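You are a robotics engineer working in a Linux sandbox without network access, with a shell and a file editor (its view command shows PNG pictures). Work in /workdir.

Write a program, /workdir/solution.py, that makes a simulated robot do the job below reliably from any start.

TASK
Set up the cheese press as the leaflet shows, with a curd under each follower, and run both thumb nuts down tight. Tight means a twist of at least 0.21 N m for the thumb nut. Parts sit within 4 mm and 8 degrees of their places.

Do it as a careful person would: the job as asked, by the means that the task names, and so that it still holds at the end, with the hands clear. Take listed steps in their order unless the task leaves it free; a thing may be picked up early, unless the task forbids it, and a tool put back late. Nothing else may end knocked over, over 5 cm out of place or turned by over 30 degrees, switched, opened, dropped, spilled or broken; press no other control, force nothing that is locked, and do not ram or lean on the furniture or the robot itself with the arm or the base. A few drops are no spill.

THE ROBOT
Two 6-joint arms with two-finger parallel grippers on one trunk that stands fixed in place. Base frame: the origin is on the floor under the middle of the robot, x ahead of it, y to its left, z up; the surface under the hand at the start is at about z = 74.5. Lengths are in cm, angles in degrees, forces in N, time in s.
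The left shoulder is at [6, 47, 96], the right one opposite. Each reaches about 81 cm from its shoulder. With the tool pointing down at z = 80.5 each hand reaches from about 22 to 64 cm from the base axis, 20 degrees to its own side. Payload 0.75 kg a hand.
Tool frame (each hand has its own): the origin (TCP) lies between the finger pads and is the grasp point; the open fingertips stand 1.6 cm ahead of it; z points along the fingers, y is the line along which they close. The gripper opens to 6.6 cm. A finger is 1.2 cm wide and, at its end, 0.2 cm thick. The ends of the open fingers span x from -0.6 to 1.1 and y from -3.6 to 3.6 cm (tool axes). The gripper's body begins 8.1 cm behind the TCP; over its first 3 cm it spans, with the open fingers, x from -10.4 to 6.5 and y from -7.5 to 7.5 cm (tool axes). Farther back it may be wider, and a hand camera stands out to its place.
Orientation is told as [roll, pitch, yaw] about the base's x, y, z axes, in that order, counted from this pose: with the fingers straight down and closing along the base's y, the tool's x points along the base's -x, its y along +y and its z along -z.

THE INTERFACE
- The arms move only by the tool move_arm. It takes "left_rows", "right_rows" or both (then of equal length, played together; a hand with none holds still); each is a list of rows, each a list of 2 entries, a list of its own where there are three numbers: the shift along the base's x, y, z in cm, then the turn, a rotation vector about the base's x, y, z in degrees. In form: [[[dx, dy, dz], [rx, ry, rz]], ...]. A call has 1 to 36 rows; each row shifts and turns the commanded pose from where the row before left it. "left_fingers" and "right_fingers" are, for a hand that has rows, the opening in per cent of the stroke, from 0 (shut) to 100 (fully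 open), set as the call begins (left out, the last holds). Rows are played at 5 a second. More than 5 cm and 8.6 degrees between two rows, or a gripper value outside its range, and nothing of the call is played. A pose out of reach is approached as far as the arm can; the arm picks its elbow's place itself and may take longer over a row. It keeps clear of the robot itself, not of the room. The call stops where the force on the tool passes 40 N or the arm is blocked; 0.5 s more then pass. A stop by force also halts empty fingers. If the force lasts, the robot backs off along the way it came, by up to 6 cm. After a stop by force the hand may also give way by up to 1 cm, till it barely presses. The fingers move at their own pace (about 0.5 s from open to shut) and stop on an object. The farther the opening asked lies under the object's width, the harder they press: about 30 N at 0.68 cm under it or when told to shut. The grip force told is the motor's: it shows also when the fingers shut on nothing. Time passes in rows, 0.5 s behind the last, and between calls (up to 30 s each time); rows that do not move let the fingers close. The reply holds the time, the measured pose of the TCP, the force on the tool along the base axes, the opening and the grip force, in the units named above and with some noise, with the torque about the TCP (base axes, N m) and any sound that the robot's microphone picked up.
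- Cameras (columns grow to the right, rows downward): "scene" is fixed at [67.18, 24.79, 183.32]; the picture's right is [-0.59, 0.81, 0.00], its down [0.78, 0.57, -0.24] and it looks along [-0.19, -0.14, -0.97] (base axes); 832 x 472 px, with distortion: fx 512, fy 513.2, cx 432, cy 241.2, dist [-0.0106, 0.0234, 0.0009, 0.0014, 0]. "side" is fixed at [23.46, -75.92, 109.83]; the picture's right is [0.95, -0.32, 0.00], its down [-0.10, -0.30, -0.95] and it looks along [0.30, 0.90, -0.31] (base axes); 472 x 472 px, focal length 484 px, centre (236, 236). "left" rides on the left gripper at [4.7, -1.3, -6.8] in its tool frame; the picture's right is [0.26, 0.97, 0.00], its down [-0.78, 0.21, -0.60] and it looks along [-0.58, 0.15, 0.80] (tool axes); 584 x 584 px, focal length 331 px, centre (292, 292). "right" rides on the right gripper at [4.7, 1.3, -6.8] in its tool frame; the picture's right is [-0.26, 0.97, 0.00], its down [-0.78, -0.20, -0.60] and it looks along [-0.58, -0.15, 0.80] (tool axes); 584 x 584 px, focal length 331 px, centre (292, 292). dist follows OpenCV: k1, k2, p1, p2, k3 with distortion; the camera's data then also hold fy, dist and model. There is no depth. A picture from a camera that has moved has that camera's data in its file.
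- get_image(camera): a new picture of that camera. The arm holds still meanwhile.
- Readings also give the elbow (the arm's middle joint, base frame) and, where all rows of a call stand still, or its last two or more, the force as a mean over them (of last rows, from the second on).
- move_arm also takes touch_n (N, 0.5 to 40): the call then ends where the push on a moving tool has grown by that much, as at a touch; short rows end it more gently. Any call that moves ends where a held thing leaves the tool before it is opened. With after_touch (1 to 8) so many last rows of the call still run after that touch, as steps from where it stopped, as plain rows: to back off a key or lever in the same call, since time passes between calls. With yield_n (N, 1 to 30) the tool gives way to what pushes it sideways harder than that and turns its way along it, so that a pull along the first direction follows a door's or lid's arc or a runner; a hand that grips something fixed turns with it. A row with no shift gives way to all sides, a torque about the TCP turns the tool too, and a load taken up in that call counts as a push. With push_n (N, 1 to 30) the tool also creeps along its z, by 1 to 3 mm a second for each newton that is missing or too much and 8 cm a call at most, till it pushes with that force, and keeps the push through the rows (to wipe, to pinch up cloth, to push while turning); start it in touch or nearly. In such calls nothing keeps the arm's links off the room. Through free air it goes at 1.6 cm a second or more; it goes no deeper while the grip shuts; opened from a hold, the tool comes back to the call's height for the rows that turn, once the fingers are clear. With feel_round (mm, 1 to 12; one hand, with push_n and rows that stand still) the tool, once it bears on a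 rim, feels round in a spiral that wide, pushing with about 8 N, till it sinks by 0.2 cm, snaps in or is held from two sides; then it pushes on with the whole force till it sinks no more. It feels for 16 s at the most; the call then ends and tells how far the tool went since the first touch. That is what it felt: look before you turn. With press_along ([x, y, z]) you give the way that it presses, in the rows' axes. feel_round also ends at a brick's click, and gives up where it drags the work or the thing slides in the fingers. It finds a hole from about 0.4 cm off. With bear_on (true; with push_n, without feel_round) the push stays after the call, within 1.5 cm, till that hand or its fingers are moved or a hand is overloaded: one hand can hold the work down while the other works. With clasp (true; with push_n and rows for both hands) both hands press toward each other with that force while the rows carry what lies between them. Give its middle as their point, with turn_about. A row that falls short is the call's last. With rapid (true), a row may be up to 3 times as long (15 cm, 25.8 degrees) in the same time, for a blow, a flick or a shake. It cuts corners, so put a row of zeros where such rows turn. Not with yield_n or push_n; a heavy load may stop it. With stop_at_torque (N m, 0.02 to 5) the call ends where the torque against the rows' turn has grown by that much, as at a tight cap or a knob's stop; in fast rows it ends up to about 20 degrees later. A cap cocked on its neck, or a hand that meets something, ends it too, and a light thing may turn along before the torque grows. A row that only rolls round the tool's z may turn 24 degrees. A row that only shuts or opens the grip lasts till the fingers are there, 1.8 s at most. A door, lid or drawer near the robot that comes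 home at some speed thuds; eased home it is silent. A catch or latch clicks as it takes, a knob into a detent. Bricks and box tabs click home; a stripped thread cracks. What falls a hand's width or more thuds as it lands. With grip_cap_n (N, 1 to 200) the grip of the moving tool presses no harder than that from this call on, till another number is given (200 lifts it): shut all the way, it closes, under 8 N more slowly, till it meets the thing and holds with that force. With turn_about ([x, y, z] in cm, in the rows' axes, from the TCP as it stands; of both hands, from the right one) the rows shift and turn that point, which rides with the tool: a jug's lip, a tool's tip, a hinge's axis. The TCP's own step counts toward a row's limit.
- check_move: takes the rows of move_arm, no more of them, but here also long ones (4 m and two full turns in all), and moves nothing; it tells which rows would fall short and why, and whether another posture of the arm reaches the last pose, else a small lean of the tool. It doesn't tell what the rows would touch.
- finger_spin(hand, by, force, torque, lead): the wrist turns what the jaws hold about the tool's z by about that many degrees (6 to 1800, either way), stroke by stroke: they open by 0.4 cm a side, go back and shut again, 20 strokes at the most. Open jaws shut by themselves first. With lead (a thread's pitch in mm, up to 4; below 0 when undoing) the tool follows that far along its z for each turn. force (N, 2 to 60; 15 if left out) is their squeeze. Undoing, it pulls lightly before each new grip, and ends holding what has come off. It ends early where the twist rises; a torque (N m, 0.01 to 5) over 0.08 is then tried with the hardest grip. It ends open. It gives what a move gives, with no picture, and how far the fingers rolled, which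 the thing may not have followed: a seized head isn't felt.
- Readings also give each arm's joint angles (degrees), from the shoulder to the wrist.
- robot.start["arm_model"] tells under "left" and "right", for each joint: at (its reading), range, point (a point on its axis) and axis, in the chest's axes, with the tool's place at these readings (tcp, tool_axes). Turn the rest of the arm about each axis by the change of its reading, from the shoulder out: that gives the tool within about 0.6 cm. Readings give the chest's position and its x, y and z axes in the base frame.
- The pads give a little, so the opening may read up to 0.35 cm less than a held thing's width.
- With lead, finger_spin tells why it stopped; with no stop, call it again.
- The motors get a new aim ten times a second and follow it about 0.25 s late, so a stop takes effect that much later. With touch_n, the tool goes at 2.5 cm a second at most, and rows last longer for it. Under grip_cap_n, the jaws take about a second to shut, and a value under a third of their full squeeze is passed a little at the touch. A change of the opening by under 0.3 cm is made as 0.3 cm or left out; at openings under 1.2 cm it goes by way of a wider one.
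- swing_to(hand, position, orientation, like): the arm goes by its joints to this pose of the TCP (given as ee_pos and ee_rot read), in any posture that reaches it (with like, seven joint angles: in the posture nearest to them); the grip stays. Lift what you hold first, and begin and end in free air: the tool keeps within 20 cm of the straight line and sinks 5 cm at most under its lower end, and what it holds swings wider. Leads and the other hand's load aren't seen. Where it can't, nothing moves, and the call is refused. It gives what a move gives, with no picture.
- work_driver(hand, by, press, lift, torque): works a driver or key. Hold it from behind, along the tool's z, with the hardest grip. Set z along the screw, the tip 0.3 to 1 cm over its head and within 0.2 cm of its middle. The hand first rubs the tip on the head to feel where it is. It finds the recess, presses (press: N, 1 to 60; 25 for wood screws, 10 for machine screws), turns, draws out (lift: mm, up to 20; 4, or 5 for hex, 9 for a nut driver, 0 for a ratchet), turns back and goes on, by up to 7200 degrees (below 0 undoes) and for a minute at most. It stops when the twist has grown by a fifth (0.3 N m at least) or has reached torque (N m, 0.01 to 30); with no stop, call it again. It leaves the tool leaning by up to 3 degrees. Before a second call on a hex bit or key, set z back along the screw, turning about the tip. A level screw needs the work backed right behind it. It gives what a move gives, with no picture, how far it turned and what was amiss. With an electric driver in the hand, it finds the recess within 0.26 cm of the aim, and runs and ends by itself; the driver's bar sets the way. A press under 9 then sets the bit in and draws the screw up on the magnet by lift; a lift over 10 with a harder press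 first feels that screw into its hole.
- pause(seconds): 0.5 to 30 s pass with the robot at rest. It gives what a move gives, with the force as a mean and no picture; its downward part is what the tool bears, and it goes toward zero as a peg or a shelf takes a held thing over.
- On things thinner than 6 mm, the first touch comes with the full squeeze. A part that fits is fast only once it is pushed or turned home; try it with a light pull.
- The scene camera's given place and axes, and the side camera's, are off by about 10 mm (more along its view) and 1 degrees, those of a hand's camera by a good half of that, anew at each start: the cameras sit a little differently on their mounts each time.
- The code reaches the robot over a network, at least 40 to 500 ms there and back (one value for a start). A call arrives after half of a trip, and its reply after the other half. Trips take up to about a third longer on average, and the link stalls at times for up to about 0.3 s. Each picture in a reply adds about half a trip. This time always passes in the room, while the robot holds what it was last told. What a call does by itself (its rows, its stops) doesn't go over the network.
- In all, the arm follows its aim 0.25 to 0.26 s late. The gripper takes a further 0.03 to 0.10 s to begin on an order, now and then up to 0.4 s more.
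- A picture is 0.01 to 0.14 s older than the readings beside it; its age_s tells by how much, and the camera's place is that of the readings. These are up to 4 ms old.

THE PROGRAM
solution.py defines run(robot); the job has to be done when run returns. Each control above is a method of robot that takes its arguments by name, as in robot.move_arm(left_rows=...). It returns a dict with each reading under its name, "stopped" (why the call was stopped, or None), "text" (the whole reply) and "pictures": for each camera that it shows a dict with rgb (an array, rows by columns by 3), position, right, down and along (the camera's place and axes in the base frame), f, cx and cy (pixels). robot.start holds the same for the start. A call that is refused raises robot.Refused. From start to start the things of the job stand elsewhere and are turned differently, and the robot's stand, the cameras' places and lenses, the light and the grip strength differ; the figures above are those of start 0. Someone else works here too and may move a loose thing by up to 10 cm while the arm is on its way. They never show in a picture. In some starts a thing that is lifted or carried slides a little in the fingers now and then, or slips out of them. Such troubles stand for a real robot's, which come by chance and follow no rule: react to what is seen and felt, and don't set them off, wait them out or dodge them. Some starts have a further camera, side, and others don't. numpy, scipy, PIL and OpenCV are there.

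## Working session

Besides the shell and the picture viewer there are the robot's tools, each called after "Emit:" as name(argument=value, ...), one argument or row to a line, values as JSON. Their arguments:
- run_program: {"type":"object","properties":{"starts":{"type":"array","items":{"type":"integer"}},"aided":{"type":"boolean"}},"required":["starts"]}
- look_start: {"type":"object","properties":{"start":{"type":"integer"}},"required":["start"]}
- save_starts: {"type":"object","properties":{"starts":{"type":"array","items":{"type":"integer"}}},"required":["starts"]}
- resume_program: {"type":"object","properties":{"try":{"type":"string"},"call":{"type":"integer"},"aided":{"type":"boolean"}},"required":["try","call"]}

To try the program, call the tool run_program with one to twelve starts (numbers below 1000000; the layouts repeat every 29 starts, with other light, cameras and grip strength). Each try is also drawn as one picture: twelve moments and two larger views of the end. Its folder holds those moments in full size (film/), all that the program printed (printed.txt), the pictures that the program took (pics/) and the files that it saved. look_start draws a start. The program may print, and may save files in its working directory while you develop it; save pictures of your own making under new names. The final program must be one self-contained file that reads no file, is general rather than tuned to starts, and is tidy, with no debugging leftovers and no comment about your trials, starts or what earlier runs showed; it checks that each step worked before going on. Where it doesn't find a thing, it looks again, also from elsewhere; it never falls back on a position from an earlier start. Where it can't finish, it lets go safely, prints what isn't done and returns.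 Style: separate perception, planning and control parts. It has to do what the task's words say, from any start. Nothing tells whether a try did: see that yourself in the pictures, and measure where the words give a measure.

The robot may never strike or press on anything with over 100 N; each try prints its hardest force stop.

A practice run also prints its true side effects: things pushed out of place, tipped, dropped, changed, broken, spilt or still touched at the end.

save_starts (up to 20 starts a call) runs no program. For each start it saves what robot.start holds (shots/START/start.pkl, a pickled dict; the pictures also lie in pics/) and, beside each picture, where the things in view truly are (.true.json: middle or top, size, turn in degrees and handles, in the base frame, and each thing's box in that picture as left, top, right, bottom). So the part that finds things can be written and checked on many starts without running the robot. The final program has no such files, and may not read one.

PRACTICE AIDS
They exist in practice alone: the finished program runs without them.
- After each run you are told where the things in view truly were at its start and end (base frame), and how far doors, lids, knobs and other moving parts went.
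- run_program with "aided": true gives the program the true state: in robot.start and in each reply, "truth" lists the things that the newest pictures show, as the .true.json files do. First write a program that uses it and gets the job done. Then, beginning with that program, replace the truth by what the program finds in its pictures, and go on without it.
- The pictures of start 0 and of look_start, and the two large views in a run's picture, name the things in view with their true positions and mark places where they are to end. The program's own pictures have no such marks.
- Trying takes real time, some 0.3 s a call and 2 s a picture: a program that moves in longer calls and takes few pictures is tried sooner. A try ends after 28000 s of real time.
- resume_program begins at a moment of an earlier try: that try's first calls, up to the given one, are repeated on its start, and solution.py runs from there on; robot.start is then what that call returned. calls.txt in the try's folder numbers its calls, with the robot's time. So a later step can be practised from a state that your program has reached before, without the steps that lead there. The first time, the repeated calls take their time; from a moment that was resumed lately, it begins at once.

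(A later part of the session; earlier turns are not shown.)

```bash
cd /workdir; cat src/70_job.py src/90_dev.py
```

```text
# ======================================================================================
# THE JOB
# ======================================================================================

class Job:
    """Works through the leaflet, and takes stock anew after each setback."""

    SETBACKS, STEPS = 12, 45

    def __init__(self, robot):
        self.rig, self.worker, self.refusal = Rig(robot), None, robot.Refused
        self.laps, self.steps, self.tries, self.turned = 0, 0, 0, []

    def survey(self):
        """Pictures of the whole table."""
        arms, views = self.rig.arms, []
        for poses in zip(*[survey_poses(arm.kinematics, self.laps) for arm in arms]):
            self.rig.play({arm: arm.through([arm.told, arm.eye.told_joints(pose)], 3.6) for arm, pose in zip(arms, poses)})
            views += [self.rig.look(arm) for arm in arms]
        self.laps += 1
        return views

    def get_bearings(self):
        """Calibrates the arms and finds the table and all that is on it."""
        self.rig.anchor(*self.rig.arms)
        views = []
        for _ in range(3):
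            views += self.survey()
            if calibrate(views) > 60:
                relief, things = Relief(views), []
                for kind in KINDS:
                    things += search(kind, kind.count, views, relief, things)
                scene = Scene(relief.table(), things)
                if not scene.lacks():
                    things += fittings(scene.of(BOARD), scene.of(BAR)[0])
                    self.worker = Worker(self.rig, scene, Press(scene.of(BASE)[0]))
                    return
        raise Setback("the parts are not all to be seen")

    def take_stock(self):
        """Checks what is known against new pictures, and looks for what is no longer where it was."""
        scene, press, views = self.worker.scene, self.worker.press, []
        self.worker.free_hands()
        for need in (SURE, SEEN, GLIMPSED):
            views += self.survey()
            relief = Relief(views)
            if find_press_again(scene, press, views, relief):
                review(scene, press, views, relief, need)
                if not scene.lacks():
                    return
        raise Setback(f"a {(scene.lacks() or [BASE])[0].name} is not to be seen")

    def fill(self, seat):
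        """Carries a part into a seat or nearer to it. With each try it ventures farther from the plan that seems best."""
        worker, scene, eyes = self.worker, self.worker.scene, self.rig.eyes
        loose = [thing for thing in scene.without(*worker.press.parts()).things if thing.kind in PARTS]
        in_the_way = list(filter(seat.is_blocked_by, loose))
        if any(thing.kind is not seat.kind for thing in in_the_way):
            return worker.put_aside(max(in_the_way, key=lambda thing: thing.middle[2]))
        loose = in_the_way or [thing for thing in loose if thing.kind is seat.kind]
        choices, dice = [find_takes(scene, eyes, thing) for thing in loose], np.random.default_rng(self.steps)
        for take in itertools.chain(*choices):
            take.cost += max(self.tries - 1, 0) * dice.random()
        carry = plan_carry(scene, eyes, choices, seat)
        worker.clear_way_for(carry.take.eye)
        take = worker.pick(carry.take)
        carry = plan_direct(scene, [take], carry.seat)
        if carry.take is None:
            carry = plan_carry(scene, eyes, [[take]], seat)
        worker.put(carry)
        if seat.holds(take.thing.pose):
            seat.part, self.tries = take.thing, 0

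    def next_step(self):
        """Does what is due. The first nut is tried once more when the second is tight."""
        worker, press = self.worker, self.worker.press
        self.steps, self.tries = self.steps + 1, self.tries + 1
        try:
            if press.parts() == [press.base] and base_awkwardness(self.rig.eyes, [press.base.pose])[0] > 25:
                worker.move_base()
            elif press.vacant():
                self.turned = []
                self.fill(press.vacant()[0])
            else:
                self.turned.append(worker.tighten(press.seats[-2 + len(self.turned) % 2]))
        except Surprise:
            for arm in self.rig.arms:
                worker.withdraw(arm)

    def left_to_do(self):
        if not self.worker:
            return ["the parts are not found, so nothing is set up"]
        missing = [f"a {seat.kind.name} is not in its place" for seat in self.worker.press.vacant()]
        return missing + ["the thumb nuts are not both known to be tight"] * (len(self.turned) < 3)

    def do(self):
        for setbacks in range(self.SETBACKS):
            try:
                if not self.worker:
                    self.get_bearings()
                elif setbacks:
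                    self.take_stock()
                while self.left_to_do() and self.steps < self.STEPS:
                    self.next_step()
                break
            except (Setback, self.refusal) as setback:
                print(f"Setback: {setback}")
        self.stand_clear()
        if self.left_to_do():
            print("Not done: " + "; ".join(self.left_to_do()))
        else:
            print("The press is set up; the nuts bore {:.2f} and {:.2f} N m.".format(*self.turned[1:]))

    def stand_clear(self):
        for _ in range(3 if self.worker else 0):
            try:
                return self.worker.free_hands()
            except (Setback, self.refusal) as setback:
                print(f"Setback: {setback}")


def run(robot):
    Job(robot).do()


# ---------------- practice harness (not part of the final program) ----------------
import pickle as _pickle, time as _time, traceback as _tb, os as _os, glob as _glob, copy as _copy
np.set_printoptions(precision=2, suppress=True, linewidth=200)
_LOGF = open("dev.txt", "w")
def dbg(*a): print(*a, file=_LOGF, flush=True)
class _Spy:
    def __init__(s, robot): s._r = robot; s.start = robot.start; s.Refused = robot.Refused; s.log = []; s.truth = robot.start.get("truth"); s.time = robot.start.get("time", 0); s.pics = 0; s.offset = 0
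    def _strip(s, o):
        d = dict(o); d["pictures"] = {c: {k: v for k, v in p.items() if k != "rgb"} for c, p in o.get("pictures", {}).items()}
        return d
    def __getattr__(s, name):
        f = getattr(s._r, name)
        def call(**k):
            try: o = f(**k)
            except s.Refused as e: dbg("REFUSED", name, e); raise
            s.log.append((name, k, s._strip(o)))
            if o.get("truth"): s.truth = o["truth"]
            s.time = o.get("time", s.time)
            extra = {a: b for a, b in o.items() if not a.startswith(("left_", "right_", "chest", "left joints", "right joints")) and a not in ("text", "time", "pictures", "truth", "stopped", "taken", "stops so far") and not a.startswith("stopped")}
            if o.get("stopped") or extra: dbg("  !call", len(s.log), name, "t", s.time, "stopped:", (o.get("stopped") or "")[:90], extra or "")
            return o
        return call
def _registry():
    reg = {k: v for k, v in globals().items() if isinstance(v, (Kind, type)) and not k.startswith("_")}
    reg.update({k + ".shape": v.shape for k, v in reg.items() if isinstance(v, Kind)}); reg["SPY"] = SPY; reg["REFUSED"] = SPY.Refused
    return reg
def _dump(obj, name):
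    ids = {id(v): k for k, v in _registry().items() if getattr(v, "__module__", "") != "builtins" and (not isinstance(v, type) or v.__module__ == Pose.__module__) or k == "REFUSED"}
    class P(_pickle.Pickler):
        def persistent_id(s, o): return ids.get(id(o))
    with open(name, "wb") as f: P(f).dump(obj)
def _load(name):
    reg = _registry()
    class U(_pickle.Unpickler):
        def persistent_load(s, k): return reg[k]
    return U(open(name, "rb")).load()
def _wrap(owner, name, after=None, before=None):
    f = owner[name] if isinstance(owner, dict) else getattr(owner, name)
    def g(*a, **k):
        memo = before(*a, **k) if before else None
        r = f(*a, **k)
        if after: after(r, memo, *a, **k)
        return r
    owner.__setitem__(name, g) if isinstance(owner, dict) else setattr(owner, name, g)
def _tag(): return "[%d %.0fs]" % (len(SPY.log), SPY.time)
_FITS = []
def _light(v): w = _copy.copy(v); w.rgb = None; return w
_CAND = []
def _refit_after(r, memo, kind, guess, views, others, need, fixed=False):
    pose = r or guess.pose; m = kind.shape.middle
    sup = max([s for p, s in _CAND if p is r] or [s for p, s in _CAND]); k = [p is r for p, s in _CAND].index(True) if r else -1
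    dbg("    fit#%d %-9s n%d sup %.2f k%d/%d moved %s turned %s tilt %.1f at %s%s" % (len(_FITS), kind.name, len(views), sup, k, len(_CAND), pose(m) - guess.pose(m), rotation_vector(pose.R @ guess.pose.R.T).round(1), pose.tilt, pose(m), "" if r else " FAILED"))
    _FITS.append((kind, guess.pose, pose, [_light(v) for v in views], [_copy.copy(o) for o in others], guess, (need, fixed)))
def _look_after(view, memo, rig, arm): SPY.pics += 1; view.index = len(SPY.log)
def _settle_after(r, memo, rig, arm, goal, points, tolerance):
    dbg("    settle %s: %d calls, miss %.2f -> %.2f off %s rot %s" % (arm.hand, len(SPY.log) - memo[0], memo[1], norm(arm.miss(arm.told, goal, points)[:-3]), (arm.tool(points) - goal(points)).mean(0), rotation_vector(arm.tool.R @ goal.R.T).round(1)))
_PLAYS = []
def _play_after(r, memo, rig, paths, free=True, **o):
    for arm, path in paths.items():
        _PLAYS.append((arm.hand, free, bool(arm.load), memo[arm.hand][0], path, memo[arm.hand][1], arm.told, len(SPY.log)))
        t = arm.eye.tool(path[-1])
        if not free or norm(arm.tool.p - t.p) > 0.45: dbg("    play %s %s rows %d free %s at %s off %s F %s" % (_tag(), arm.hand, len(path), free, arm.tool.p, arm.tool.p - t.p, rig.reply.get(arm.hand + "_contact_force")))
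def _step_before(job, *a):
    job.calls = SPY.offset + len(SPY.log)
    _dump(job, "ck_%d.pkl" % job.calls); dbg("checkpoint", job.calls, "time", SPY.time, "cpu %.0f" % _time.process_time())
def _bearings_after(r, memo, job):
    for t in job.worker.scene.things: dbg("  %-14s %s yaw %.0f tilt %.0f sup %.2f" % (t.kind.name, t.middle, t.pose.yaw, t.pose.tilt, getattr(t, "support", 0)))
    dbg("  table", job.worker.scene.table.min_bound, job.worker.scene.table.max_bound)
    for e in job.rig.eyes: dbg("  errors", e.errors)
def _hold(t): return "%s lean %.0f roll %.0f p %s" % (t.thing.kind.name, 180 - t.hold.tilt, np.degrees(np.arcsin(t.hold.R[2, 1])), t.hold.p)
_G = globals()
_wrap(_G, "candidates", lambda r, *a: _CAND.__setitem__(slice(None), r))
_wrap(_G, "refit", _refit_after)
_wrap(_G, "calibrate", lambda r, m, views: (dbg("calibrate", r), _dump([_light(v) for v in views], "survey_%d.pkl" % len(SPY.log))))
_wrap(Rig, "look", _look_after)
_wrap(Rig, "play", _play_after, lambda rig, paths, *a, **k: {arm.hand: (arm.told, arm.commands(p)[1]) for arm, p in paths.items()})
_wrap(Rig, "settle", _settle_after, lambda rig, arm, goal, points, tolerance: (len(SPY.log), norm(arm.miss(arm.told, goal, points)[:-3])))
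_wrap(Worker, "reach", before=lambda w, t: dbg(_tag(), "REACH", w.arm_of(t.eye).hand, _hold(t), "cost %.1f tool tilt %.0f" % (t.cost, 180 - t.tool.tilt)))
_wrap(Worker, "clench", lambda r, m, w, arms, kind: dbg("    width", [(a.opening, w.rig.reply[a.hand + "_finger_force"]) for a in arms]))
_wrap(Worker, "put", lambda r, m, w, c: dbg("    PUT off", c.seat.pose.local(c.take.thing.pose.p), "tilt %.1f" % c.take.thing.pose.tilt), lambda w, c: dbg(_tag(), "PUT", _hold(c.take), "to", c.seat.pose.p, "" if c.seat.host else "RELAY", "cost %.1f" % c.cost))
_wrap(Job, "next_step", before=_step_before)
_wrap(Job, "get_bearings", _bearings_after); _wrap(Job, "take_stock", _bearings_after, _step_before)
_wrap(Rig, "roll", lambda r, m, rig, arm, by, opening, *a, **k: dbg("    roll %.1f open %.1f -> j6 %.1f twist %.2f w %.2f F %s" % (by, opening, arm.told[5], r, arm.opening, rig.reply[arm.hand + "_contact_force"])))
_wrap(Worker, "tighten", lambda r, m, w, s: dbg("    TIGHT %.2f off" % r, s.pose.local(s.part.pose.p)), lambda w, s: dbg(_tag(), "TIGHTEN"))
_wrap(_G, "identify", lambda r, m, kind, pose, *a: dbg("    identify", kind.name, pose.p, "->", r and "%s %.2f" % (r.middle, r.support)))
def _setback_init(s, text): Exception.__init__(s, text); dbg(_tag(), "SETBACK", text); _save()
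Setback.__init__ = _setback_init
def _save(): _pickle.dump((SPY._strip(SPY.start), SPY.log), open("log.pkl", "wb")); _dump(_FITS, "fits.pkl"); _dump(_PLAYS, "plays.pkl")
def _resumed(robot):
    for line in open("/workdir/resume.txt").read().split():
        for ck in _glob.glob("/workdir/runs/%s/ck_*.pkl" % line):
            job = _load(ck)
            if -0.06 < robot.start["time"] - job.rig.reply["time"] < 2.5 and all(norm(np.subtract(job.rig.reply[h + "_ee_pos"], robot.start[h + "_ee_pos"])) < 0.4 for h in HANDS):
                dbg("resumed", ck); SPY.offset = job.calls
                for k, v in dict(steps=0, tries=0, turned=[], laps=1).items(): vars(job).setdefault(k, v)
                job.refusal = robot.Refused; return job
    raise RuntimeError("no checkpoint for time %s" % robot.start.get("time"))
_main = _G.get("experiment", lambda job: job.do())
def run(robot):
    global SPY
    SPY = _Spy(robot); t0 = _time.time()
    try: _main(_resumed(robot) if robot.start.get("time", 1) > 0 else Job(SPY))
    except Exception: dbg("\n".join(l for l in _tb.format_exc().splitlines() if "File" in l and " in g" not in l or not l.startswith(" "))); print(_tb.format_exc().splitlines()[-1])
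    finally:
        dbg("real s", round(_time.time() - t0), "cpu", round(_time.process_time()), "sim", SPY.time, "pics", SPY.pics)
        _save()
Job.SETBACKS = 5
```

```bash
cd /workdir; cat src/40_planning.py
```

```text
# ======================================================================================
# PLANNING: room, grasps, routes and places
# ======================================================================================

class Setback(Exception):
    """A step has not worked; it may work when it is tried again."""


class Surprise(Setback):
    """A thing has been seen, but not where the plan has it."""


class Scene:
    """The table and the things that stand on it."""

    def __init__(self, table, things):
        self.table, self.things = table, things

    def of(self, kind):
        return [thing for thing in self.things if thing.kind is kind]

    def without(self, *things):
        return Scene(self.table, [thing for thing in self.things if thing not in things])

    def lacks(self):
        """The kinds of part of which some have not been found."""
        return [kind for kind in KINDS if kind is not LEAFLET and len(self.of(kind)) < kind.count]

    def inset(self, points):
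        """How far points lie inside the table's edge."""
        return -(points[..., :2] @ self.table.equations[:, :2].T + self.table.equations[:, 2]).max(-1)

    def clearance(self, points, reach=3.0, floor=TABLE_Z):
        """How far points are from the table and from all things, up to reach."""
        flat = points.reshape(-1, 3)
        room, low, high = np.minimum(flat[:, 2] - floor, reach), flat.min(0), flat.max(0)
        for thing in self.things:
            skin = thing.pose(thing.shape.skin)
            first, last = skin.min(0) - reach, skin.max(0) + reach
            if np.all(first < high) and np.all(last > low):
                near = np.flatnonzero(flat[:, 2] < last[2])
                near = near[np.all((flat[near] > first) & (flat[near] < last), axis=1)]
                room[near] = np.minimum(room[near], thing.distance(flat[near]))
        return room.reshape(points.shape[:-1])

    def crowding(self, tools, opening):
        """A cost for how near the hand comes to anything at these poses; infinite if too near."""
        points, needs = Hand.points(opening)
        share = (self.clearance(np.array([tool(points) for tool in tools])) / needs).min()
        return np.inf if share < 1 else 0.8 * max(0, 2.4 - share) ** 2


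def strain(eye, tool):
    """A cost for how awkward a pose is for an arm; infinite out of reach."""
    q = eye.told_joints(tool)
    if not eye.kinematics.allows(q):
        return np.inf
    excess = vec(55 - q[2], abs(q[3]) - 40, 35 - q[4], q[4] - 105, abs(q[5]) - 110, 180 - tool.tilt)
    return float(np.sum((np.maximum(excess, 0) / (18, 70, 14, 12, 60, 28)) ** 2))


def cheapest(options, surcharge):
    """Of options (cost, value), the best once each value's surcharge has been added."""
    best = np.inf, None
    for cost, value in sorted(options, key=lambda option: option[0]):
        if cost >= best[0]:
            break
        best = min(best, (cost + surcharge(value), value), key=lambda option: option[0])
    return best


class Grip:
    """How the fingers take a kind of part.

    They close along its y at point, where it is width thick, with their tips depth beyond it and
    play to spare. The tool may be pitched about that line and, less safely, be rolled about the
    part's x or take hold one of slides along it. A soft part gives by give.
    """

    def __init__(self, point, depth, width, play, force, pitch, roll=0, step=15, headings=(0,), across=Hand.PAD_X, slides=(0,), give=0.0):
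        self.point, self.depth, self.width, self.force, self.give = vec(*point), depth, width, force, give
        self.opening, self.pad = min(width + play, Hand.OPEN), vec(across, 0, Hand.TIP - depth)
        choices = itertools.product(headings, range(-pitch, pitch + 1, step), range(-roll, roll + 1, 5), slides)
        self.grasps = sorted((Grasp(self, *four) for four in choices), key=lambda grasp: grasp.risk)


class Grasp:
    """One attitude of the tool on a part. Its holds are (cost, the tool's pose in the part's frame)."""

    def __init__(self, grip, heading, pitch, roll, slide):
        R = rotation(X * roll) @ rotation(Z * heading) @ Hand.DOWN @ rotation(Y * pitch)
        self.risk = abs(roll) / 8 + (roll / 15) ** 2 + (slide / 3) ** 2
        self.hold = Pose(grip.point + X * slide - R @ grip.pad, R)
        overlap = grip.depth + min(0, 0.5 - grip.width / 2 * np.sin(np.radians(abs(roll))))
        self.holds = [(12 * (min(grip.depth, 0.6) - min(overlap - back, 0.6)) ** 2 + abs(back), self.hold.backed(back))
                      for back in np.arange(-0.6, 0.5, 0.15) if 0.05 < overlap - back < grip.depth + 0.01]


GRIPS = {
    BASE: Grip((ROD_X, 0, 10.8), 0.9, 2.0, 1.8, 30, 75, headings=range(0, 360, 15)),
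    PAN: Grip((0, 4.36, 0.95), 0.45, 0.2, 1.7, 30, 60, 30, 10, headings=(0, 180)),
    MOLD: Grip((0, 2.95, 5.1), 0.8, 0.3, 1.8, 20, 45, headings=(0, 180)),
    CURD: Grip((0, 0, 3.1), 0.6, 5.3, 1.3, 3, 60, step=10, give=0.6),
    FOLLOWER: Grip((0, 0, 3.2), 1.2, 2.6, 1.6, 30, 60),
    BAR: Grip((0, 0, 0.8), 0.55, 3.38, 1.2, 30, 50, 45, 10, slides=(0, -2, 2, -4, 4, -6, 6, -7.5, 7.5, -9, 9)),
    SPRING: Grip((0, 0, 1.7), 0.6, 1.9, 1.3, 20, 60),
    NUT: Grip((0, 0, 1.1), 0.7, 3.0, 1.4, 30, 60, headings=(7.5, 22.5, 37.5), across=0),
}
LOOK_BACK, HOVER, RELEASE = 7.0, 3.0, 0.8
NUT_TRAVEL, PITCH, TIGHT = 0.76, 0.125, 0.21
NUT_RUN = 360 * NUT_TRAVEL / PITCH


class Seat:
    """Where a part belongs: at an offset from the part in another seat, its host, or from the origin.

    The part meets the first edge entry above that place. The tool may lean by lean at most.
    run is the angle by which a nut has been turned down there.
    """

    def __init__(self, kind, host, offset, entry, lean=90):
        self.kind, self.host, self.offset, self.entry, self.lean = kind, host, offset, entry, lean
        self.part, self.run = None, 0.0

    @property
    def pose(self):
        """The part's level pose there, right under the mouth through which it goes in."""
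        place = self.offset if self.host is None else self.host.part.pose @ self.offset
        return level_pose(place(Z * self.entry) - Z * self.entry, place.yaw)

    def holds(self, pose):
        """Whether a part at a pose sits here. A nut may be anywhere on its thread; a curd need not be round."""
        pose, slack = self.kind.nearest(pose, self.pose), {CURD: 3, NUT: 1.6}.get(self.kind, 1)
        off = self.pose.local(pose(self.kind.shape.middle)) - self.kind.shape.middle
        turn = abs(wrap(pose.yaw - self.pose.yaw)) if self.kind.period == OBLONG else 0
        height = max(off[2], -off[2] - NUT_TRAVEL * (self.kind is NUT))
        return norm(off[:2]) < 0.8 and max(height / 0.45, pose.tilt / 6, turn / 6) < slack

    def is_blocked_by(self, thing):
        """Whether a thing lies in this place or in the way into it."""
        return any(thing.gap(Thing(self.kind, self.pose.shifted(Z * up))) < -0.1 for up in np.arange(0, self.entry + 0.5, 0.5))

    def release(self, hold):
        """How high above its place the part is let go, so that the fingers stay off a bare top or a mold's rim."""
        lowest = hold(Hand.points(GRIPS[self.kind].width + RELEASE)[0])[:, 2].min()
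        if self.host is None:
            return max(0, 0.2 - lowest)
        return max(0, self.entry + 0.3 - lowest) if self.kind is CURD else 0


class Press:
    """The base, and the seats of the other parts in the leaflet's order."""

    def __init__(self, base):
        def pair(kind, x, z, entry, **options):
            return [Seat(kind, stand, Pose((end * x, 0, z)), entry, **options) for end in ENDS]

        stand = Seat(BASE, None, base.pose, 0)
        stand.part = self.base = base
        curd_top = MOLD_FLOOR + CURD.shape.height
        knob_top = DECK + PAN_FLOOR + curd_top + FOLLOWER.shape.height
        bar_top = knob_top + BAR.shape.height
        molds = pair(MOLD, RING_X, DECK + PAN_FLOOR, 0.9)
        self.seats = [Seat(PAN, stand, Pose(Z * DECK), 0.92),
                      *molds,
                      *[Seat(CURD, mold, Pose(Z * MOLD_FLOOR), MOLD.shape.height - MOLD_FLOOR) for mold in molds],
                      *[Seat(FOLLOWER, mold, Pose(Z * curd_top), MOLD.shape.height - curd_top) for mold in molds],
                      Seat(BAR, stand, Pose(Z * knob_top), ROD_TOP - knob_top),
                      *pair(SPRING, ROD_X, bar_top, ROD_TOP - bar_top),
                      *pair(NUT, ROD_X, ROD_TOP - 0.45, 0.45, lean=6)]

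    def parts(self):
        return [self.base] + [seat.part for seat in self.seats if seat.part]

    def vacant(self):
        return [seat for seat in self.seats if not seat.part]

    def shows(self, seat):
        """Whether a seat holds a part with no other over it."""
        later = [other for other in self.seats[self.seats.index(seat) + 1:] if other.part]
        return seat.part and all(norm((other.pose.p - seat.pose.p)[:2]) > max(other.kind.shape.radius, seat.kind.shape.radius) for other in later)

    def move_to(self, pose):
        """Gives the base a new pose; what is seated goes along."""
        for part in self.parts()[1:]:
            part.pose = pose @ self.base.pose.inverse() @ part.pose
        self.base.pose = pose

    def drag(self, rod, to):
        """Moves the press as a push does that takes a point of one rod to another place: it pivots about the other rod."""
        pivot = 2 * self.base.pose.p - rod
        turn = wrap(azimuth(to - pivot) - azimuth(rod - pivot))
        self.move_to(self.base.pose.turned(Z * turn, rod).shifted((to - rod) * (1, 1, 0)))


class Take:
    """A way for the arm with this eye to take a thing: hold is the tool's pose in the frame thing.pose @ turn."""

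    def __init__(self, cost, eye, thing, turn, hold, risk):
        self.cost, self.eye, self.thing, self.turn, self.hold, self.risk = cost, eye, thing, turn, hold, risk

    @property
    def tool(self):
        return self.thing.pose @ self.turn @ self.hold


def find_takes(scene, eyes, thing, spread=8):
    """For each grasp the best way to take a thing, as far as it costs at most spread more than the best of all."""
    def surcharge(take):
        way = [take.tool.backed(back) for back in (0, 0.7, 1.5, 3, 5, LOOK_BACK)]
        lifted = way[0].shifted(2 * Z)
        if np.isinf(strain(take.eye, way[0]) + strain(take.eye, way[-1]) + strain(take.eye, lifted)):
            return np.inf
        return scene.without(thing).crowding(way + [lifted], grip.opening) + scene.crowding(way[-1:], Hand.OPEN)

    grip, turns, takes, limit = GRIPS[thing.kind], thing.kind.symmetries(), [], np.inf
    for grasp, eye in itertools.product(grip.grasps, [eye for eye in eyes if norm(thing.middle - eye.kinematics.shoulder) < 88]):
        if grasp.risk < limit:
            costs = [grasp.risk + strain(eye, thing.pose @ turn @ grasp.hold) for turn in turns]
            cost, take = cheapest([(a + b, Take(0, eye, thing, turn, hold, grasp.risk))
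                                   for a, turn in zip(costs, turns) for b, hold in grasp.holds if a + b < limit], surcharge)
            if take:
                take.cost, limit = cost, min(limit, cost + spread)
                takes.append(take)
    return [take for take in takes if take.cost < limit]


class Carry:
    """A plan: a take, a seat, and the symmetry turn in which the part goes into it."""

    def __init__(self, cost, take=None, seat=None, turn=None):
        self.cost, self.take, self.seat, self.turn = cost, take, seat, turn


def plan_direct(scene, takes, seat):
    """The easiest carry that brings a thing straight into a seat."""
    def surcharge(option):
        take, turn = option
        way = [(seat.pose @ turn @ take.hold).shifted(Z * up) for up in np.linspace(seat.release(take.hold), seat.entry + HOVER, 6)]
        away = [way[0].backed(back) for back in (2, 4, LOOK_BACK)]
        if np.isinf(strain(take.eye, way[0]) + strain(take.eye, way[-1]) + strain(take.eye, away[-1])):
            return np.inf
        short_stroke = max(0, take.eye.told_joints(way[0])[5] + 30) / 80 if seat.host and seat.kind is NUT else 0
        return short_stroke + scene.without(take.thing).crowding(way + away, GRIPS[seat.kind].width + RELEASE)

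    at_entry, turns = seat.pose.shifted(Z * seat.entry), seat.kind.symmetries(flips=False)
    cost, option = cheapest([(take.cost + (2 * take.risk if seat.host else 0) + 1.5 * strain(take.eye, at_entry @ turn @ take.hold), (take, turn))
                             for take in takes if 180 - take.hold.tilt <= seat.lean for turn in turns], surcharge)
    return Carry(cost, option[0], seat, option[1]) if option else Carry(cost)


def free_spots(scene, thing):
    """Level poses on the table or on a board where a thing would stand clear of all others."""
    places = np.array([(x, y, TABLE_Z) for x in range(24, 64, 2) for y in range(-50, 51, 2)], float)
    for board in scene.of(BOARD):
        places[board.distance(places + 0.5 * Z) < 0, 2] += BOARD.shape.height
    foot = thing.shape.skin[::len(thing.shape.skin) // 60 + 1] * (1, 1, 0)
    loose, boards = scene.without(thing, *scene.of(BOARD)), Scene(scene.table, scene.of(BOARD))
    for yaw in range(0, OBLONG, 30) if thing.kind.period == OBLONG else (0,):
        feet = places[:, None] + level_pose(0 * Z, yaw)(foot)
        wider = places[:, None] + level_pose(0 * Z, yaw)(foot + unit(foot) * 1.2)
        even = np.ptp(np.sign(boards.clearance(wider * (1, 1, 0) + Z * (TABLE_Z + 0.5))), axis=1) == 0
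        room = np.minimum(loose.clearance(feet + 1.2 * Z, 6, -np.inf).min(1), scene.inset(feet).min(1))
        for place, gap in zip(places[even & (room > 2.5)], room[even & (room > 2.5)]):
            yield level_pose(place, yaw), gap


def plan_relay(scene, eyes, takes, seat):
    """A carry to a free spot from which the thing can better be brought into its seat."""
    def distance(eye, place):
        return norm((place - eye.kinematics.shoulder)[:2])

    takes = sorted(takes, key=lambda take: take.cost)[:20]
    first, thing, options = takes[0].eye, takes[0].thing, []
    second = min(eyes, key=lambda eye: distance(eye, seat.pose.p) - 8 * (eye is first))
    for pose, gap in free_spots(scene, thing):
        near, far = distance(first, pose.p), distance(second, pose.p)
        across = abs(np.sin(np.radians(pose.yaw - azimuth(pose.p - first.kinematics.shoulder)))) * (thing.kind.period == OBLONG)
        cost = (max(0, near - 54) / 7) ** 2 + (max(0, far - 50) / (4 if seat.lean > 20 else 2.5)) ** 2 + (max(0, 42 - min(near, far)) / 6) ** 2
        options.append((cost + 0.3 * (6 - gap) + 0.5 * across + 0.02 * norm(pose.p - thing.middle), pose))
    best, tried = Carry(np.inf), []
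    for _, pose in sorted(options, key=lambda option: option[0]):
        if len(tried) >= (4 if best.take else 15):
            break
        if all(norm(pose.p - other.p) > 5 or abs(wrap(pose.yaw - other.yaw)) > 40 for other in tried):
            tried.append(pose)
            carry = plan_direct(scene, takes, Seat(seat.kind, None, pose, 0.5))
            if carry.cost < best.cost:
                there = Thing(thing.kind, pose)
                later = Scene(scene.table, scene.without(thing).things + [there])
                carry.cost += plan_direct(later, find_takes(later, eyes, there, 3), seat).cost
                best = min(best, carry, key=lambda plan: plan.cost)
    return best


def plan_carry(scene, eyes, choices, seat):
    """The next carry that brings a thing into a seat, or nearer to it. choices: for each thing its takes."""
    best = plan_direct(scene, [take for takes in choices for take in takes], seat)
    for takes in filter(None, choices):
        if best.cost > min(take.cost for take in takes) + 7:
            relay = plan_relay(scene, eyes, takes, seat)
            relay.cost += 5
            best = min(best, relay, key=lambda plan: plan.cost)
    if best.take is None:
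        raise Setback(f"no arm can bring a {seat.kind.name} to its place")
    return best


def plan_set_down(scene, take):
    """A carry of a held thing to a free spot near by: upright if that can be, else as it hangs."""
    thing, tried = take.thing, []
    spots = [spot for spot in free_spots(scene, thing) if 40 < norm((spot[0].p - take.eye.kinematics.shoulder)[:2]) < 58]
    for pose, _ in sorted(spots, key=lambda spot: norm(spot[0].p - thing.middle) - 2 * spot[1]):
        if len(tried) < 50 and all(norm(pose.p - other.p) > 4 or pose.yaw != other.yaw for other in tried):
            tried.append(pose)
    for pose in tried:
        carry = plan_direct(scene, [take], Seat(thing.kind, None, pose, 0.5))
        if carry.cost < 10:
            return carry
    hanging = Pose(R=thing.pose.R)
    lowest = hanging(np.vstack([thing.shape.skin, take.hold(Hand.points(Hand.OPEN)[0])]))[:, 2].min()
    hanging.p = -hanging(thing.shape.middle) * (1, 1, 0) - lowest * Z
    for pose in tried:
        if np.isfinite(strain(take.eye, level_pose(pose.p) @ hanging @ take.hold)):
            return Carry(0, take, Seat(thing.kind, None, level_pose(pose.p), 0.5), hanging)
    raise Setback(f"there is no room to set the {thing.kind.name} down")


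def screwed(pose, angle):
    """A nut's pose when it has been turned down its rod by an angle."""
    return pose.turned(-Z * angle).shifted(-Z * PITCH * angle / 360)


def plan_turning(eyes, nut):
    """The take of a nut on its rod: along the rod, with the pads on two lobes each."""
    hold = Pose(1.2 * Z, rotation(Z * 22.5) @ Hand.DOWN)
    takes = [Take(0, eye, nut, turn, hold, 0) for eye in eyes for turn in NUT.symmetries()]
    for take in takes:
        take.cost = strain(take.eye, take.tool) + strain(take.eye, take.tool.backed(LOOK_BACK))
        take.cost += abs(take.eye.told_joints(take.tool)[5] + 90) / 200
    best = min(takes, key=lambda take: take.cost)
    if np.isinf(best.cost):
        raise Setback("no arm reaches the thumb nut")
    return best


def span(a, b):
    """How far the hand's farthest parts go between two tool poses, roughly."""
    return max(norm(a.p - b.p), norm(rotation_vector(a.R @ b.R.T)) / 2.2)


def plan_route(scene, eye, start, goal, opening, load=()):
    """Joint readings from start to goal between which the hand and its load pass everything.

    The room that is asked for grows with the distance from both ends, and so does the height.
    A load is carried no higher than need be.
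    """
    points, needs = Hand.points(opening)
    points, needs = np.vstack([points, np.reshape(load, (-1, 3))]), np.r_[needs, np.full(len(load), 0.1)]

    def measure(tools):
        world = np.array([tool(points) for tool in tools])
        return (scene.clearance(world) - needs).min(1), world[..., 2].min(1) - TABLE_Z

    def detours(q):
        tool = eye.tool(q)
        inward = unit((eye.kinematics.shoulder - tool.p) * (1, 1, 0))
        for up, back in ((4, 0), (8, 0), (13, 0), (18, 0), (23, 0), (2, 7), (7, 9), (15, 13)):
            joints = (eye.told_joints(tool.shifted(up * Z + (back + more) * inward)) for more in range(0, 14, 2))
            yield from itertools.islice(filter(eye.kinematics.allows, joints), 1)

    ends = [eye.tool(start), eye.tool(goal)]
    end_room, end_height = measure(ends)
    stations = [start, goal, *detours(start), *detours(goal)]
    tools = [eye.tool(q) for q in stations]

    @functools.cache
    def shortfall(a, b):
        count = int(span(tools[a], tools[b]) / 1.2) + 2
        way = [eye.tool(q) for q in np.linspace(stations[a], stations[b], count)]
        room, height = measure(way)
        gone = np.array([[tool.p - end.p for end in ends] for tool in way])
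        return max((np.minimum((end_room - 0.2 + 0.15 * norm(gone)).min(1), 1.3) - room).max(),
                   0.3 * (np.minimum((end_height - 1.5 + 0.6 * norm(gone[..., :2])).min(1), 8) - height).max())

    @functools.cache
    def length(a, b):
        height = (tools[a].p[2] + tools[b].p[2]) / 2 - TABLE_Z
        return 3 + span(tools[a], tools[b]) * (1 + 0.06 * height * bool(len(load)))

    ways = [(0, *vias, 1) for count in (0, 1, 2) for vias in itertools.permutations(range(2, len(stations)), count)]
    options = [(sum(map(length, way, way[1:])), way) for way in ways]
    _, way = cheapest(options, lambda way: 250 * max(0, *map(shortfall, way, way[1:])))
    if max(map(shortfall, way, way[1:])) > 0.8:
        raise Setback("there is no free way for the arm")
    return [stations[i] for i in way]


STATIONS = ((32, 20, 98, 0, 0, 0), (27, 0, 98, 0, -52, 0), (36, 0, 98, 0, 137, 0), (40, 16, 98, 5, -50, 0), (50, 18, 99, 10, -85, 0),
            (50, 22, 99, 28, 50, 10), (57, 27, 98, 10, -10, -15), (59, 40, 98, 8, 60, 0), (55, 54, 99, 3, 90, 10),
            (44, 54, 98, 0, 20, 18), (34, 44, 102, -8, 10, -15), (42, 36, 108, 15, 55, 0), (47, 34, 98, -12, -25, 0))


def survey_poses(kinematics, lap):
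    """Tool poses from which an arm's camera sees its half of the table; each lap has others.

    The right arm is half a lap ahead of the left, so that the two stay apart.
    """
    side, dice = np.sign(kinematics.shoulder[1]), np.random.default_rng(lap)
    stations = np.array(STATIONS, float) + (lap > 0) * dice.uniform((-3, -3, 0, 0, -25, -6), (1, 3, 2, 8, 15, 6), (len(STATIONS), 6))
    stations = np.roll(stations * (1, side, 1, 1, side, side), 0 if side > 0 else -7, axis=0)
    return [kinematics.facing(station[:3], *station[3:]) for station in stations]


def rest_pose(kinematics):
    """Where a hand waits, out of the other's way."""
    return kinematics.facing(vec(33, kinematics.shoulder[1], 101))
```

```bash
cd /workdir; cat src/60_skills.py
```

```text
class Worker:
    """Carries out plans with the rig, checks them by eye and keeps the scene up to date."""

    def __init__(self, rig, scene, press):
        self.rig, self.scene, self.press = rig, scene, press
        self.base_heights = {}

    def arm_of(self, eye):
        return self.rig.arms[self.rig.eyes.index(eye)]

    def surroundings(self, arm, *but):
        """All that may be in an arm's way or in its camera's: the things and the other hand."""
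        hands = [Thing(GRIPPER, other.tool) for other in self.rig.arms if other is not arm]
        return Scene(self.scene.table, self.scene.without(*but).things + hands)

    def travel(self, arm, goal, **options):
        load = arm.hold.local(arm.load.shape.skin[::len(arm.load.shape.skin) // 150 + 1]) if arm.load else ()
        route = plan_route(self.surroundings(arm, arm.load), arm.eye, arm.told, arm.eye.told_joints(goal), arm.opening, load)
        self.rig.play({arm: arm.through(route, 2.6 if arm.load else 3.6)}, **options)

    def park(self, arm):
        rest = rest_pose(arm.kinematics)
        if norm(arm.tool.p - rest.p) > 4:
            self.travel(arm, rest)

    def sight(self, arm, thing, views, guess, need, fixed=False):
        """The pose in which an arm's views show a thing."""
        kind = SQUEEZED_CURD if thing is arm.load and thing.kind is CURD else thing.kind
        pose = refit(kind, guess, views, self.surroundings(arm, thing).things, need, fixed)
        if not pose:
            raise Setback(f"the {kind.name} is not {'in the fingers' if thing is arm.load else 'where it was'}")
        return pose

    def measure(self, arm, thing, views, doubt=0.6, need=SEEN, fixed=False):
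        thing.pose = self.sight(arm, thing, views, Guess.resting(thing, doubt), need, fixed)

    def measure_base(self, arm, views, doubt=0.6, need=GLIMPSED):
        """Measures the base anew. Each arm has it at a slightly different height, and starts from its own."""
        press, base = self.press, self.press.base
        press.move_to(Pose([*base.pose.p[:2], self.base_heights.get(arm, base.pose.p[2])], base.pose.R))
        press.move_to(self.sight(arm, base, views, Guess.resting(base, doubt), need))
        self.base_heights[arm] = base.pose.p[2]

    def measure_load(self, arm, view):
        """Sees how the load lies in the fingers."""
        arm.load.pose = self.sight(arm, arm.load, [view], Guess.held(arm.load, arm.tool), GLIMPSED)
        arm.hold = arm.load.pose.inverse() @ arm.tool

    def measure_seat(self, arm, seat, views, doubt=0.6):
        if seat.host:
            self.measure_base(arm, views, doubt)
        if seat.host and seat.host.host:
            self.measure(arm, seat.host.part, views, doubt, GLIMPSED, fixed=True)

    def reach(self, take):
        """Brings the open fingers round a thing, looking at it twice on the way."""
        arm, grip, planned = self.arm_of(take.eye), GRIPS[take.thing.kind], take.tool
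        self.rig.fingers([arm], Hand.OPEN)
        self.travel(arm, take.tool.backed(LOOK_BACK))
        views = [self.rig.look(arm)]
        if take.thing in self.press.parts():
            self.measure_base(arm, views)
        self.measure(arm, take.thing, views)
        if span(planned, take.tool) > 2 or norm(planned.p - take.tool.p) > 0.8:
            raise Surprise(f"the {take.thing.kind.name} has been moved")
        self.rig.move(arm, take.tool.backed(3.0))
        views.append(self.rig.look(arm))
        self.measure(arm, take.thing, views, 0.3)
        self.sight(arm, take.thing, views[1:], Guess.resting(take.thing, 0.3), GLIMPSED, fixed=True)
        self.rig.fingers([arm], grip.opening)
        tips = np.array([(Hand.PAD_X, end * grip.width / 2, Hand.TIP) for end in ENDS])
        self.rig.move(arm, take.tool.backed(1.6), 1.0)
        self.rig.settle(arm, take.tool.backed(1.6), tips, 0.15)
        self.rig.move(arm, take.tool.shifted(-0.05 * Z), 0.6, free=False)
        for _ in range(3):
            if norm(arm.tool(tips) - take.tool(tips)).max() > 0.25:
                self.rig.play({arm: [arm.told + arm.nudge(take.tool, tips)]}, free=False)
        off = take.tool.local(arm.tool(tips)) - tips
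        if norm(off[:, :2]).max() > 0.5 or not -0.5 < off[:, 2].mean() < 0.9:
            raise Setback(f"the fingers do not get round the {take.thing.kind.name}")

    def clench(self, arms, kind):
        grip = GRIPS[kind]
        self.rig.fingers(arms, 0, grip.force)
        for _ in range(3):
            if not grip.give and all(arm.opening < grip.width + 0.1 for arm in arms):
                break
            self.rig.call("pause", seconds=0.5)
        if not all(self.grips(arm, kind) for arm in arms):
            raise Setback(f"the fingers have missed the {kind.name}")

    @staticmethod
    def grips(arm, kind):
        """Whether the fingers stand as they do on a part of this kind."""
        grip = GRIPS[kind]
        return max(grip.width - grip.give - 0.6, 0.1) < arm.opening < grip.width - grip.give + 0.5

    def pick(self, take):
        """Takes a thing up and returns the take as it has turned out."""
        arm, thing = self.arm_of(take.eye), take.thing
        self.reach(take)
        self.clench([arm], thing.kind)
        thing.pose = thing.pose @ take.turn
        off_centre = arm.tool.local(thing.pose(GRIPS[thing.kind].point * (0, 1, 1) + X * take.hold.p[0]))[1]
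        arm.load, arm.hold = thing, thing.pose.inverse() @ arm.tool.shifted(off_centre * arm.tool.R[:, 1])
        self.lift_clear(arm)
        self.measure_load(arm, self.rig.look(arm))
        return Take(0, arm.eye, thing, Pose(), arm.hold, take.risk)

    def lift(self, arm, height):
        goal = arm.tool.shifted(height * Z)
        for _ in range(3):
            if goal.p[2] - arm.tool.p[2] > 0.6:
                self.rig.move(arm, goal, 0.8)

    def lift_clear(self, arm):
        """Lifts the load straight up, till it is out of whatever it stands on or in."""
        for _ in range(4):
            self.lift(arm, 2.2)
            if min(map(arm.load.gap, self.scene.without(arm.load).things)) > 0.4:
                break

    def put(self, carry):
        """Brings the load into its seat, lets it go and sees where it has come to rest."""
        arm, seat, thing = self.arm_of(carry.take.eye), carry.seat, carry.take.thing

        def tool(height):
            return (seat.pose @ carry.turn).shifted(Z * height) @ arm.hold

        self.travel(arm, tool(seat.entry + HOVER))
        if seat.host:
            self.thread(arm, seat, tool)
        if seat.host and thing.kind is NUT:
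            seat.run = min(Arm.ROLL_END - arm.told[5], 270)
            self.rig.roll(arm, seat.run, 0)
        else:
            self.lower(arm, tool, seat.release(arm.hold))
        rest = seat.pose @ carry.turn
        if not seat.host:
            rest = rest.shifted((thing.middle - rest(thing.shape.middle)) * (1, 1, 0))
        thing.pose = Pose(rest.p, thing.pose.R if seat.host and thing.kind is NUT else rest.R)
        self.let_go([arm], thing.kind)
        self.rig.move(arm, arm.tool.backed(LOOK_BACK), 1.3)
        self.rig.fingers([arm], Hand.OPEN)
        views = [self.rig.look(arm)]
        self.measure_seat(arm, seat, views, 0.4)
        self.measure(arm, thing, views)

    def put_aside(self, thing):
        """Takes a thing out of the way, to a free spot."""
        takes = find_takes(self.scene, self.rig.eyes, thing)
        if not takes:
            raise Setback(f"a {thing.kind.name} lies in the way and cannot be taken")
        take = min(takes, key=lambda take: take.cost)
        self.clear_way_for(take.eye)
        self.put(plan_set_down(self.scene, self.pick(take)))

    def lower(self, arm, tool, height):
        """Lowers the load to a height above its seat; tool gives the tool's pose for such a height."""
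        for _ in range(2):
            if arm.tool.p[2] - tool(height).p[2] > 0.35:
                self.rig.move(arm, tool(height - 0.1), 0.7, free=False)

    def thread(self, arm, seat, tool):
        """Gets the load started in the mouth of its seat; tool gives the tool's pose for a height above the seat."""
        def enters(beyond):
            self.rig.press(arm, arm.tool.p[2] - tool(seat.entry - depth).p[2] + beyond)
            return is_in()

        def is_in():
            return arm.tool.p[2] < tool(seat.entry - 0.7 * depth + 0.18).p[2]

        depth = min(seat.entry - seat.release(arm.hold), 1.2)
        for aside in (0, 0, 0.12, -0.12):
            self.aim(arm, seat, tool, aside)
            if enters(0.3):
                return
            if enters(0.8):
                self.measure_load(arm, self.rig.look(arm))
                if is_in() and norm((arm.load.middle - seat.pose.p)[:2]) < 0.7:
                    return
            self.lift(arm, tool(seat.entry + HOVER).p[2] - arm.tool.p[2])
        raise Setback(f"the {seat.kind.name} does not go into its place")

    def aim(self, arm, seat, tool, aside):
        """Brings the load from its hover to just above the mouth of its seat, aside along the line of sight.

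        The bar hides the rods from the camera, so it is first held beside them.
        """
        views, stations = [], [(HOVER, 0, 0.6), (0.9, 0, 0.3)]
        beside = -4.5 * np.sign(arm.eye.mount.p[1]) * unit(arm.tool.R[:, 1] * (1, 1, 0))
        if seat.kind is BAR and np.isfinite(strain(arm.eye, arm.tool.shifted(beside))):
            stations.insert(0, (HOVER, beside, 0.6))
        for height, shift, doubt in stations:
            goal = tool(seat.entry + height).shifted(shift)
            if span(arm.tool, goal) > 1:
                self.rig.move(arm, goal, 1.0)
            views.append(self.rig.look(arm))
            self.measure_load(arm, views[-1])
            self.measure_seat(arm, seat, views, doubt)
        ends = ENDS if seat.kind.period == OBLONG else (0,)
        mouth = arm.hold.local([X * end * 0.82 * seat.kind.shape.radius for end in ends])
        goal = tool(seat.entry).shifted(aside * unit((arm.tool.p - views[-1].camera.p) * (1, 1, 0)))
        above = arm.eye.tool(arm.eye.told_joints(goal) - 0.45 * Arm.SHOULDER)
        self.rig.move(arm, above, 1.0)
        self.rig.settle(arm, above, mouth, 0.05)

    def let_go(self, arms, kind):
        for arm in arms:
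            arm.load = None
        self.rig.fingers(arms, GRIPS[kind].width + RELEASE)

    def tighten(self, seat):
        """Runs a nut down onto its spring, stroke by stroke, and returns the twist that it then bears."""
        nut = seat.part
        nut.pose = level_pose(nut.pose.p, nut.pose.yaw)
        take = plan_turning(self.rig.eyes, nut)
        arm = self.clear_way_for(take.eye)
        self.reach(take)
        resists = seat.run > NUT_RUN - 250
        for _ in range(24):
            twist = self.twist_home(arm, nut) if resists else 0
            if twist > TIGHT:
                break
            resists = self.stroke(arm, seat)
            self.follow_nut(arm, nut, take.hold)
        self.rig.move(arm, arm.tool.backed(LOOK_BACK), 1.3)
        self.rig.fingers([arm], Hand.OPEN)
        views = [self.rig.look(arm)]
        self.measure_base(arm, views, 1.0)
        self.measure(arm, nut, views, fixed=True)
        if twist <= TIGHT or nut.pose.p[2] > seat.pose.p[2] - NUT_TRAVEL + 0.4:
            raise Setback("the thumb nut does not run down")
        return twist

    def stroke(self, arm, seat):
        """Turns a nut with a grip that can slip, slowly near the end of its run, and tells whether it has resisted."""
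        nut, opening = seat.part, GRIPS[NUT].opening
        most, pace = (270, 23.5) if seat.run < NUT_RUN - 550 else (135, 4)
        self.rig.roll(arm, -45 * max(0, np.ceil((arm.told[5] + most - Arm.ROLL_END) / 45)), opening)
        start = arm.told[5]
        self.rig.roll(arm, most, 0, 12, pace, stop_at_torque=0.1)
        stopped = self.rig.reply["stopped"]
        if not stopped and not self.grips(arm, NUT):
            raise Setback("the fingers have missed the thumb nut")
        self.rig.fingers([arm], opening)
        nut.pose, seat.run = screwed(nut.pose, arm.told[5] - start), seat.run + arm.told[5] - start
        if stopped:
            self.rig.anchor(arm)
        return bool(stopped)

    def follow_nut(self, arm, nut, hold):
        """Keeps the open fingers round a nut, which sinks and may drag the press a little."""
        guess = Guess(nut.pose, (0.4, 0.45, 0.15), (1, 1, 12), NUT.shape.middle, arm.tool.R)
        seen = self.sight(arm, nut, [self.rig.look(arm)], guess, GLIMPSED, fixed=True)
        self.press.drag(nut.pose.p, seen.p)
        nut.pose = seen
        goal = Pose(nut.pose.p + hold.p, swing(arm.tool.axis, -Z) @ arm.tool.R)
        for _ in range(2):
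            if norm(goal.p - arm.tool.p) > 0.2:
                self.rig.play({arm: [arm.told + arm.nudge(goal, np.zeros((1, 3)))]}, free=False)

    def twist_home(self, arm, nut):
        """Turns a nut on in small steps with the hardest grip. Returns the greatest twist beyond the wrist's friction."""
        opening = GRIPS[NUT].opening
        self.rig.roll(arm, -45 * (arm.told[5] > Arm.ROLL_END - 70) - 3, opening)
        friction, twist, greatest, start = max(self.rig.roll(arm, 3, opening), 0.04), 0, 0, arm.told[5]
        while greatest < 1.5 * TIGHT and arm.kinematics.joints(arm.command)[5] < start + 40:
            twist = self.rig.roll(arm, np.clip(8 * (1.7 * TIGHT - twist), 0.7, 2), 0) - friction
            greatest = max(greatest, twist)
        self.rig.fingers([arm], opening)
        nut.pose = screwed(nut.pose, arm.told[5] - start)
        return greatest if greatest > 1.25 * TIGHT else 0

    def clear_way_for(self, eye):
        """Parks the other arm and returns the one with this eye."""
        for arm in self.rig.arms:
            if arm.eye is not eye:
                self.park(arm)
        return self.arm_of(eye)

    def withdraw(self, arm):
        """Opens a hand that stands among the things, and backs it out."""
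        def hemmed_in():
            return self.surroundings(arm).clearance(arm.tool(Hand.points(arm.opening)[0])).min() < 2.5

        if hemmed_in():
            self.rig.fingers([arm], arm.opening + RELEASE)
        for _ in range(3):
            if hemmed_in() and np.isfinite(strain(arm.eye, arm.tool.backed(3))):
                self.rig.move(arm, arm.tool.backed(3), 1.0, free=False)

    def free_hands(self):
        """Gets the hands out of the work, and sets down what they still hold."""
        for arm in self.rig.arms:
            if arm.load and self.grips(arm, arm.load.kind):
                self.lift_clear(arm)
                self.put(plan_set_down(self.scene, Take(0, arm.eye, arm.load, Pose(), arm.hold, 0)))
            self.scene.things, arm.load = self.scene.without(arm.load).things, None
            self.withdraw(arm)
        for arm in self.rig.arms:
            self.park(arm)
        self.rig.fingers(self.rig.arms, Hand.OPEN)

    def move_base(self):
        """Lifts the base by its collars with both hands to where both can work on it."""
        base, arms = self.press.base, self.rig.arms
        goal, lift, holds = plan_base_move(self.scene, self.rig.eyes, base)
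        for arm, hold in zip(arms, holds):
            self.reach(Take(0, arm.eye, base, Pose(), hold, 0))
        self.clench(arms, BASE)
        start = level_pose(base.pose.p, base.pose.yaw)
        holds = [start.inverse() @ arm.tool for arm in arms]

        def follow(poses, free=True):
            self.rig.play({arm: [arm.eye.told_joints(pose @ hold) for pose in poses] for arm, hold in zip(arms, holds)}, free)

        try:
            for rows in (6, 2):
                follow([start.shifted(Z * lift * (1 - (rows - 2) / 4 * (1 - share))) for share in eased(rows)])
            follow(base_way(start, goal, lift, int(span(start, goal) / 1.4) + 8)[1:])
        finally:
            now = (arms[0].tool @ holds[0].inverse()).toward(arms[1].tool @ holds[1].inverse(), 0.5)
            base.pose = level_pose([*now.p[:2], start.p[2]], now.yaw)
            follow([base.pose.shifted(Z * (lift - (lift + 0.5) * share)) for share in eased(2 * lift)
                    if lift - (lift + 0.5) * share < now.p[2] - start.p[2]] or [base.pose], free=False)
            self.let_go(arms, BASE)
        self.rig.play({arm: arm.line(arm.tool.backed(LOOK_BACK), 1.3) for arm in arms})
        self.rig.fingers(arms, Hand.OPEN)
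        for arm in arms:
            self.measure_base(arm, [self.rig.look(arm)], 1.0, SEEN)
```

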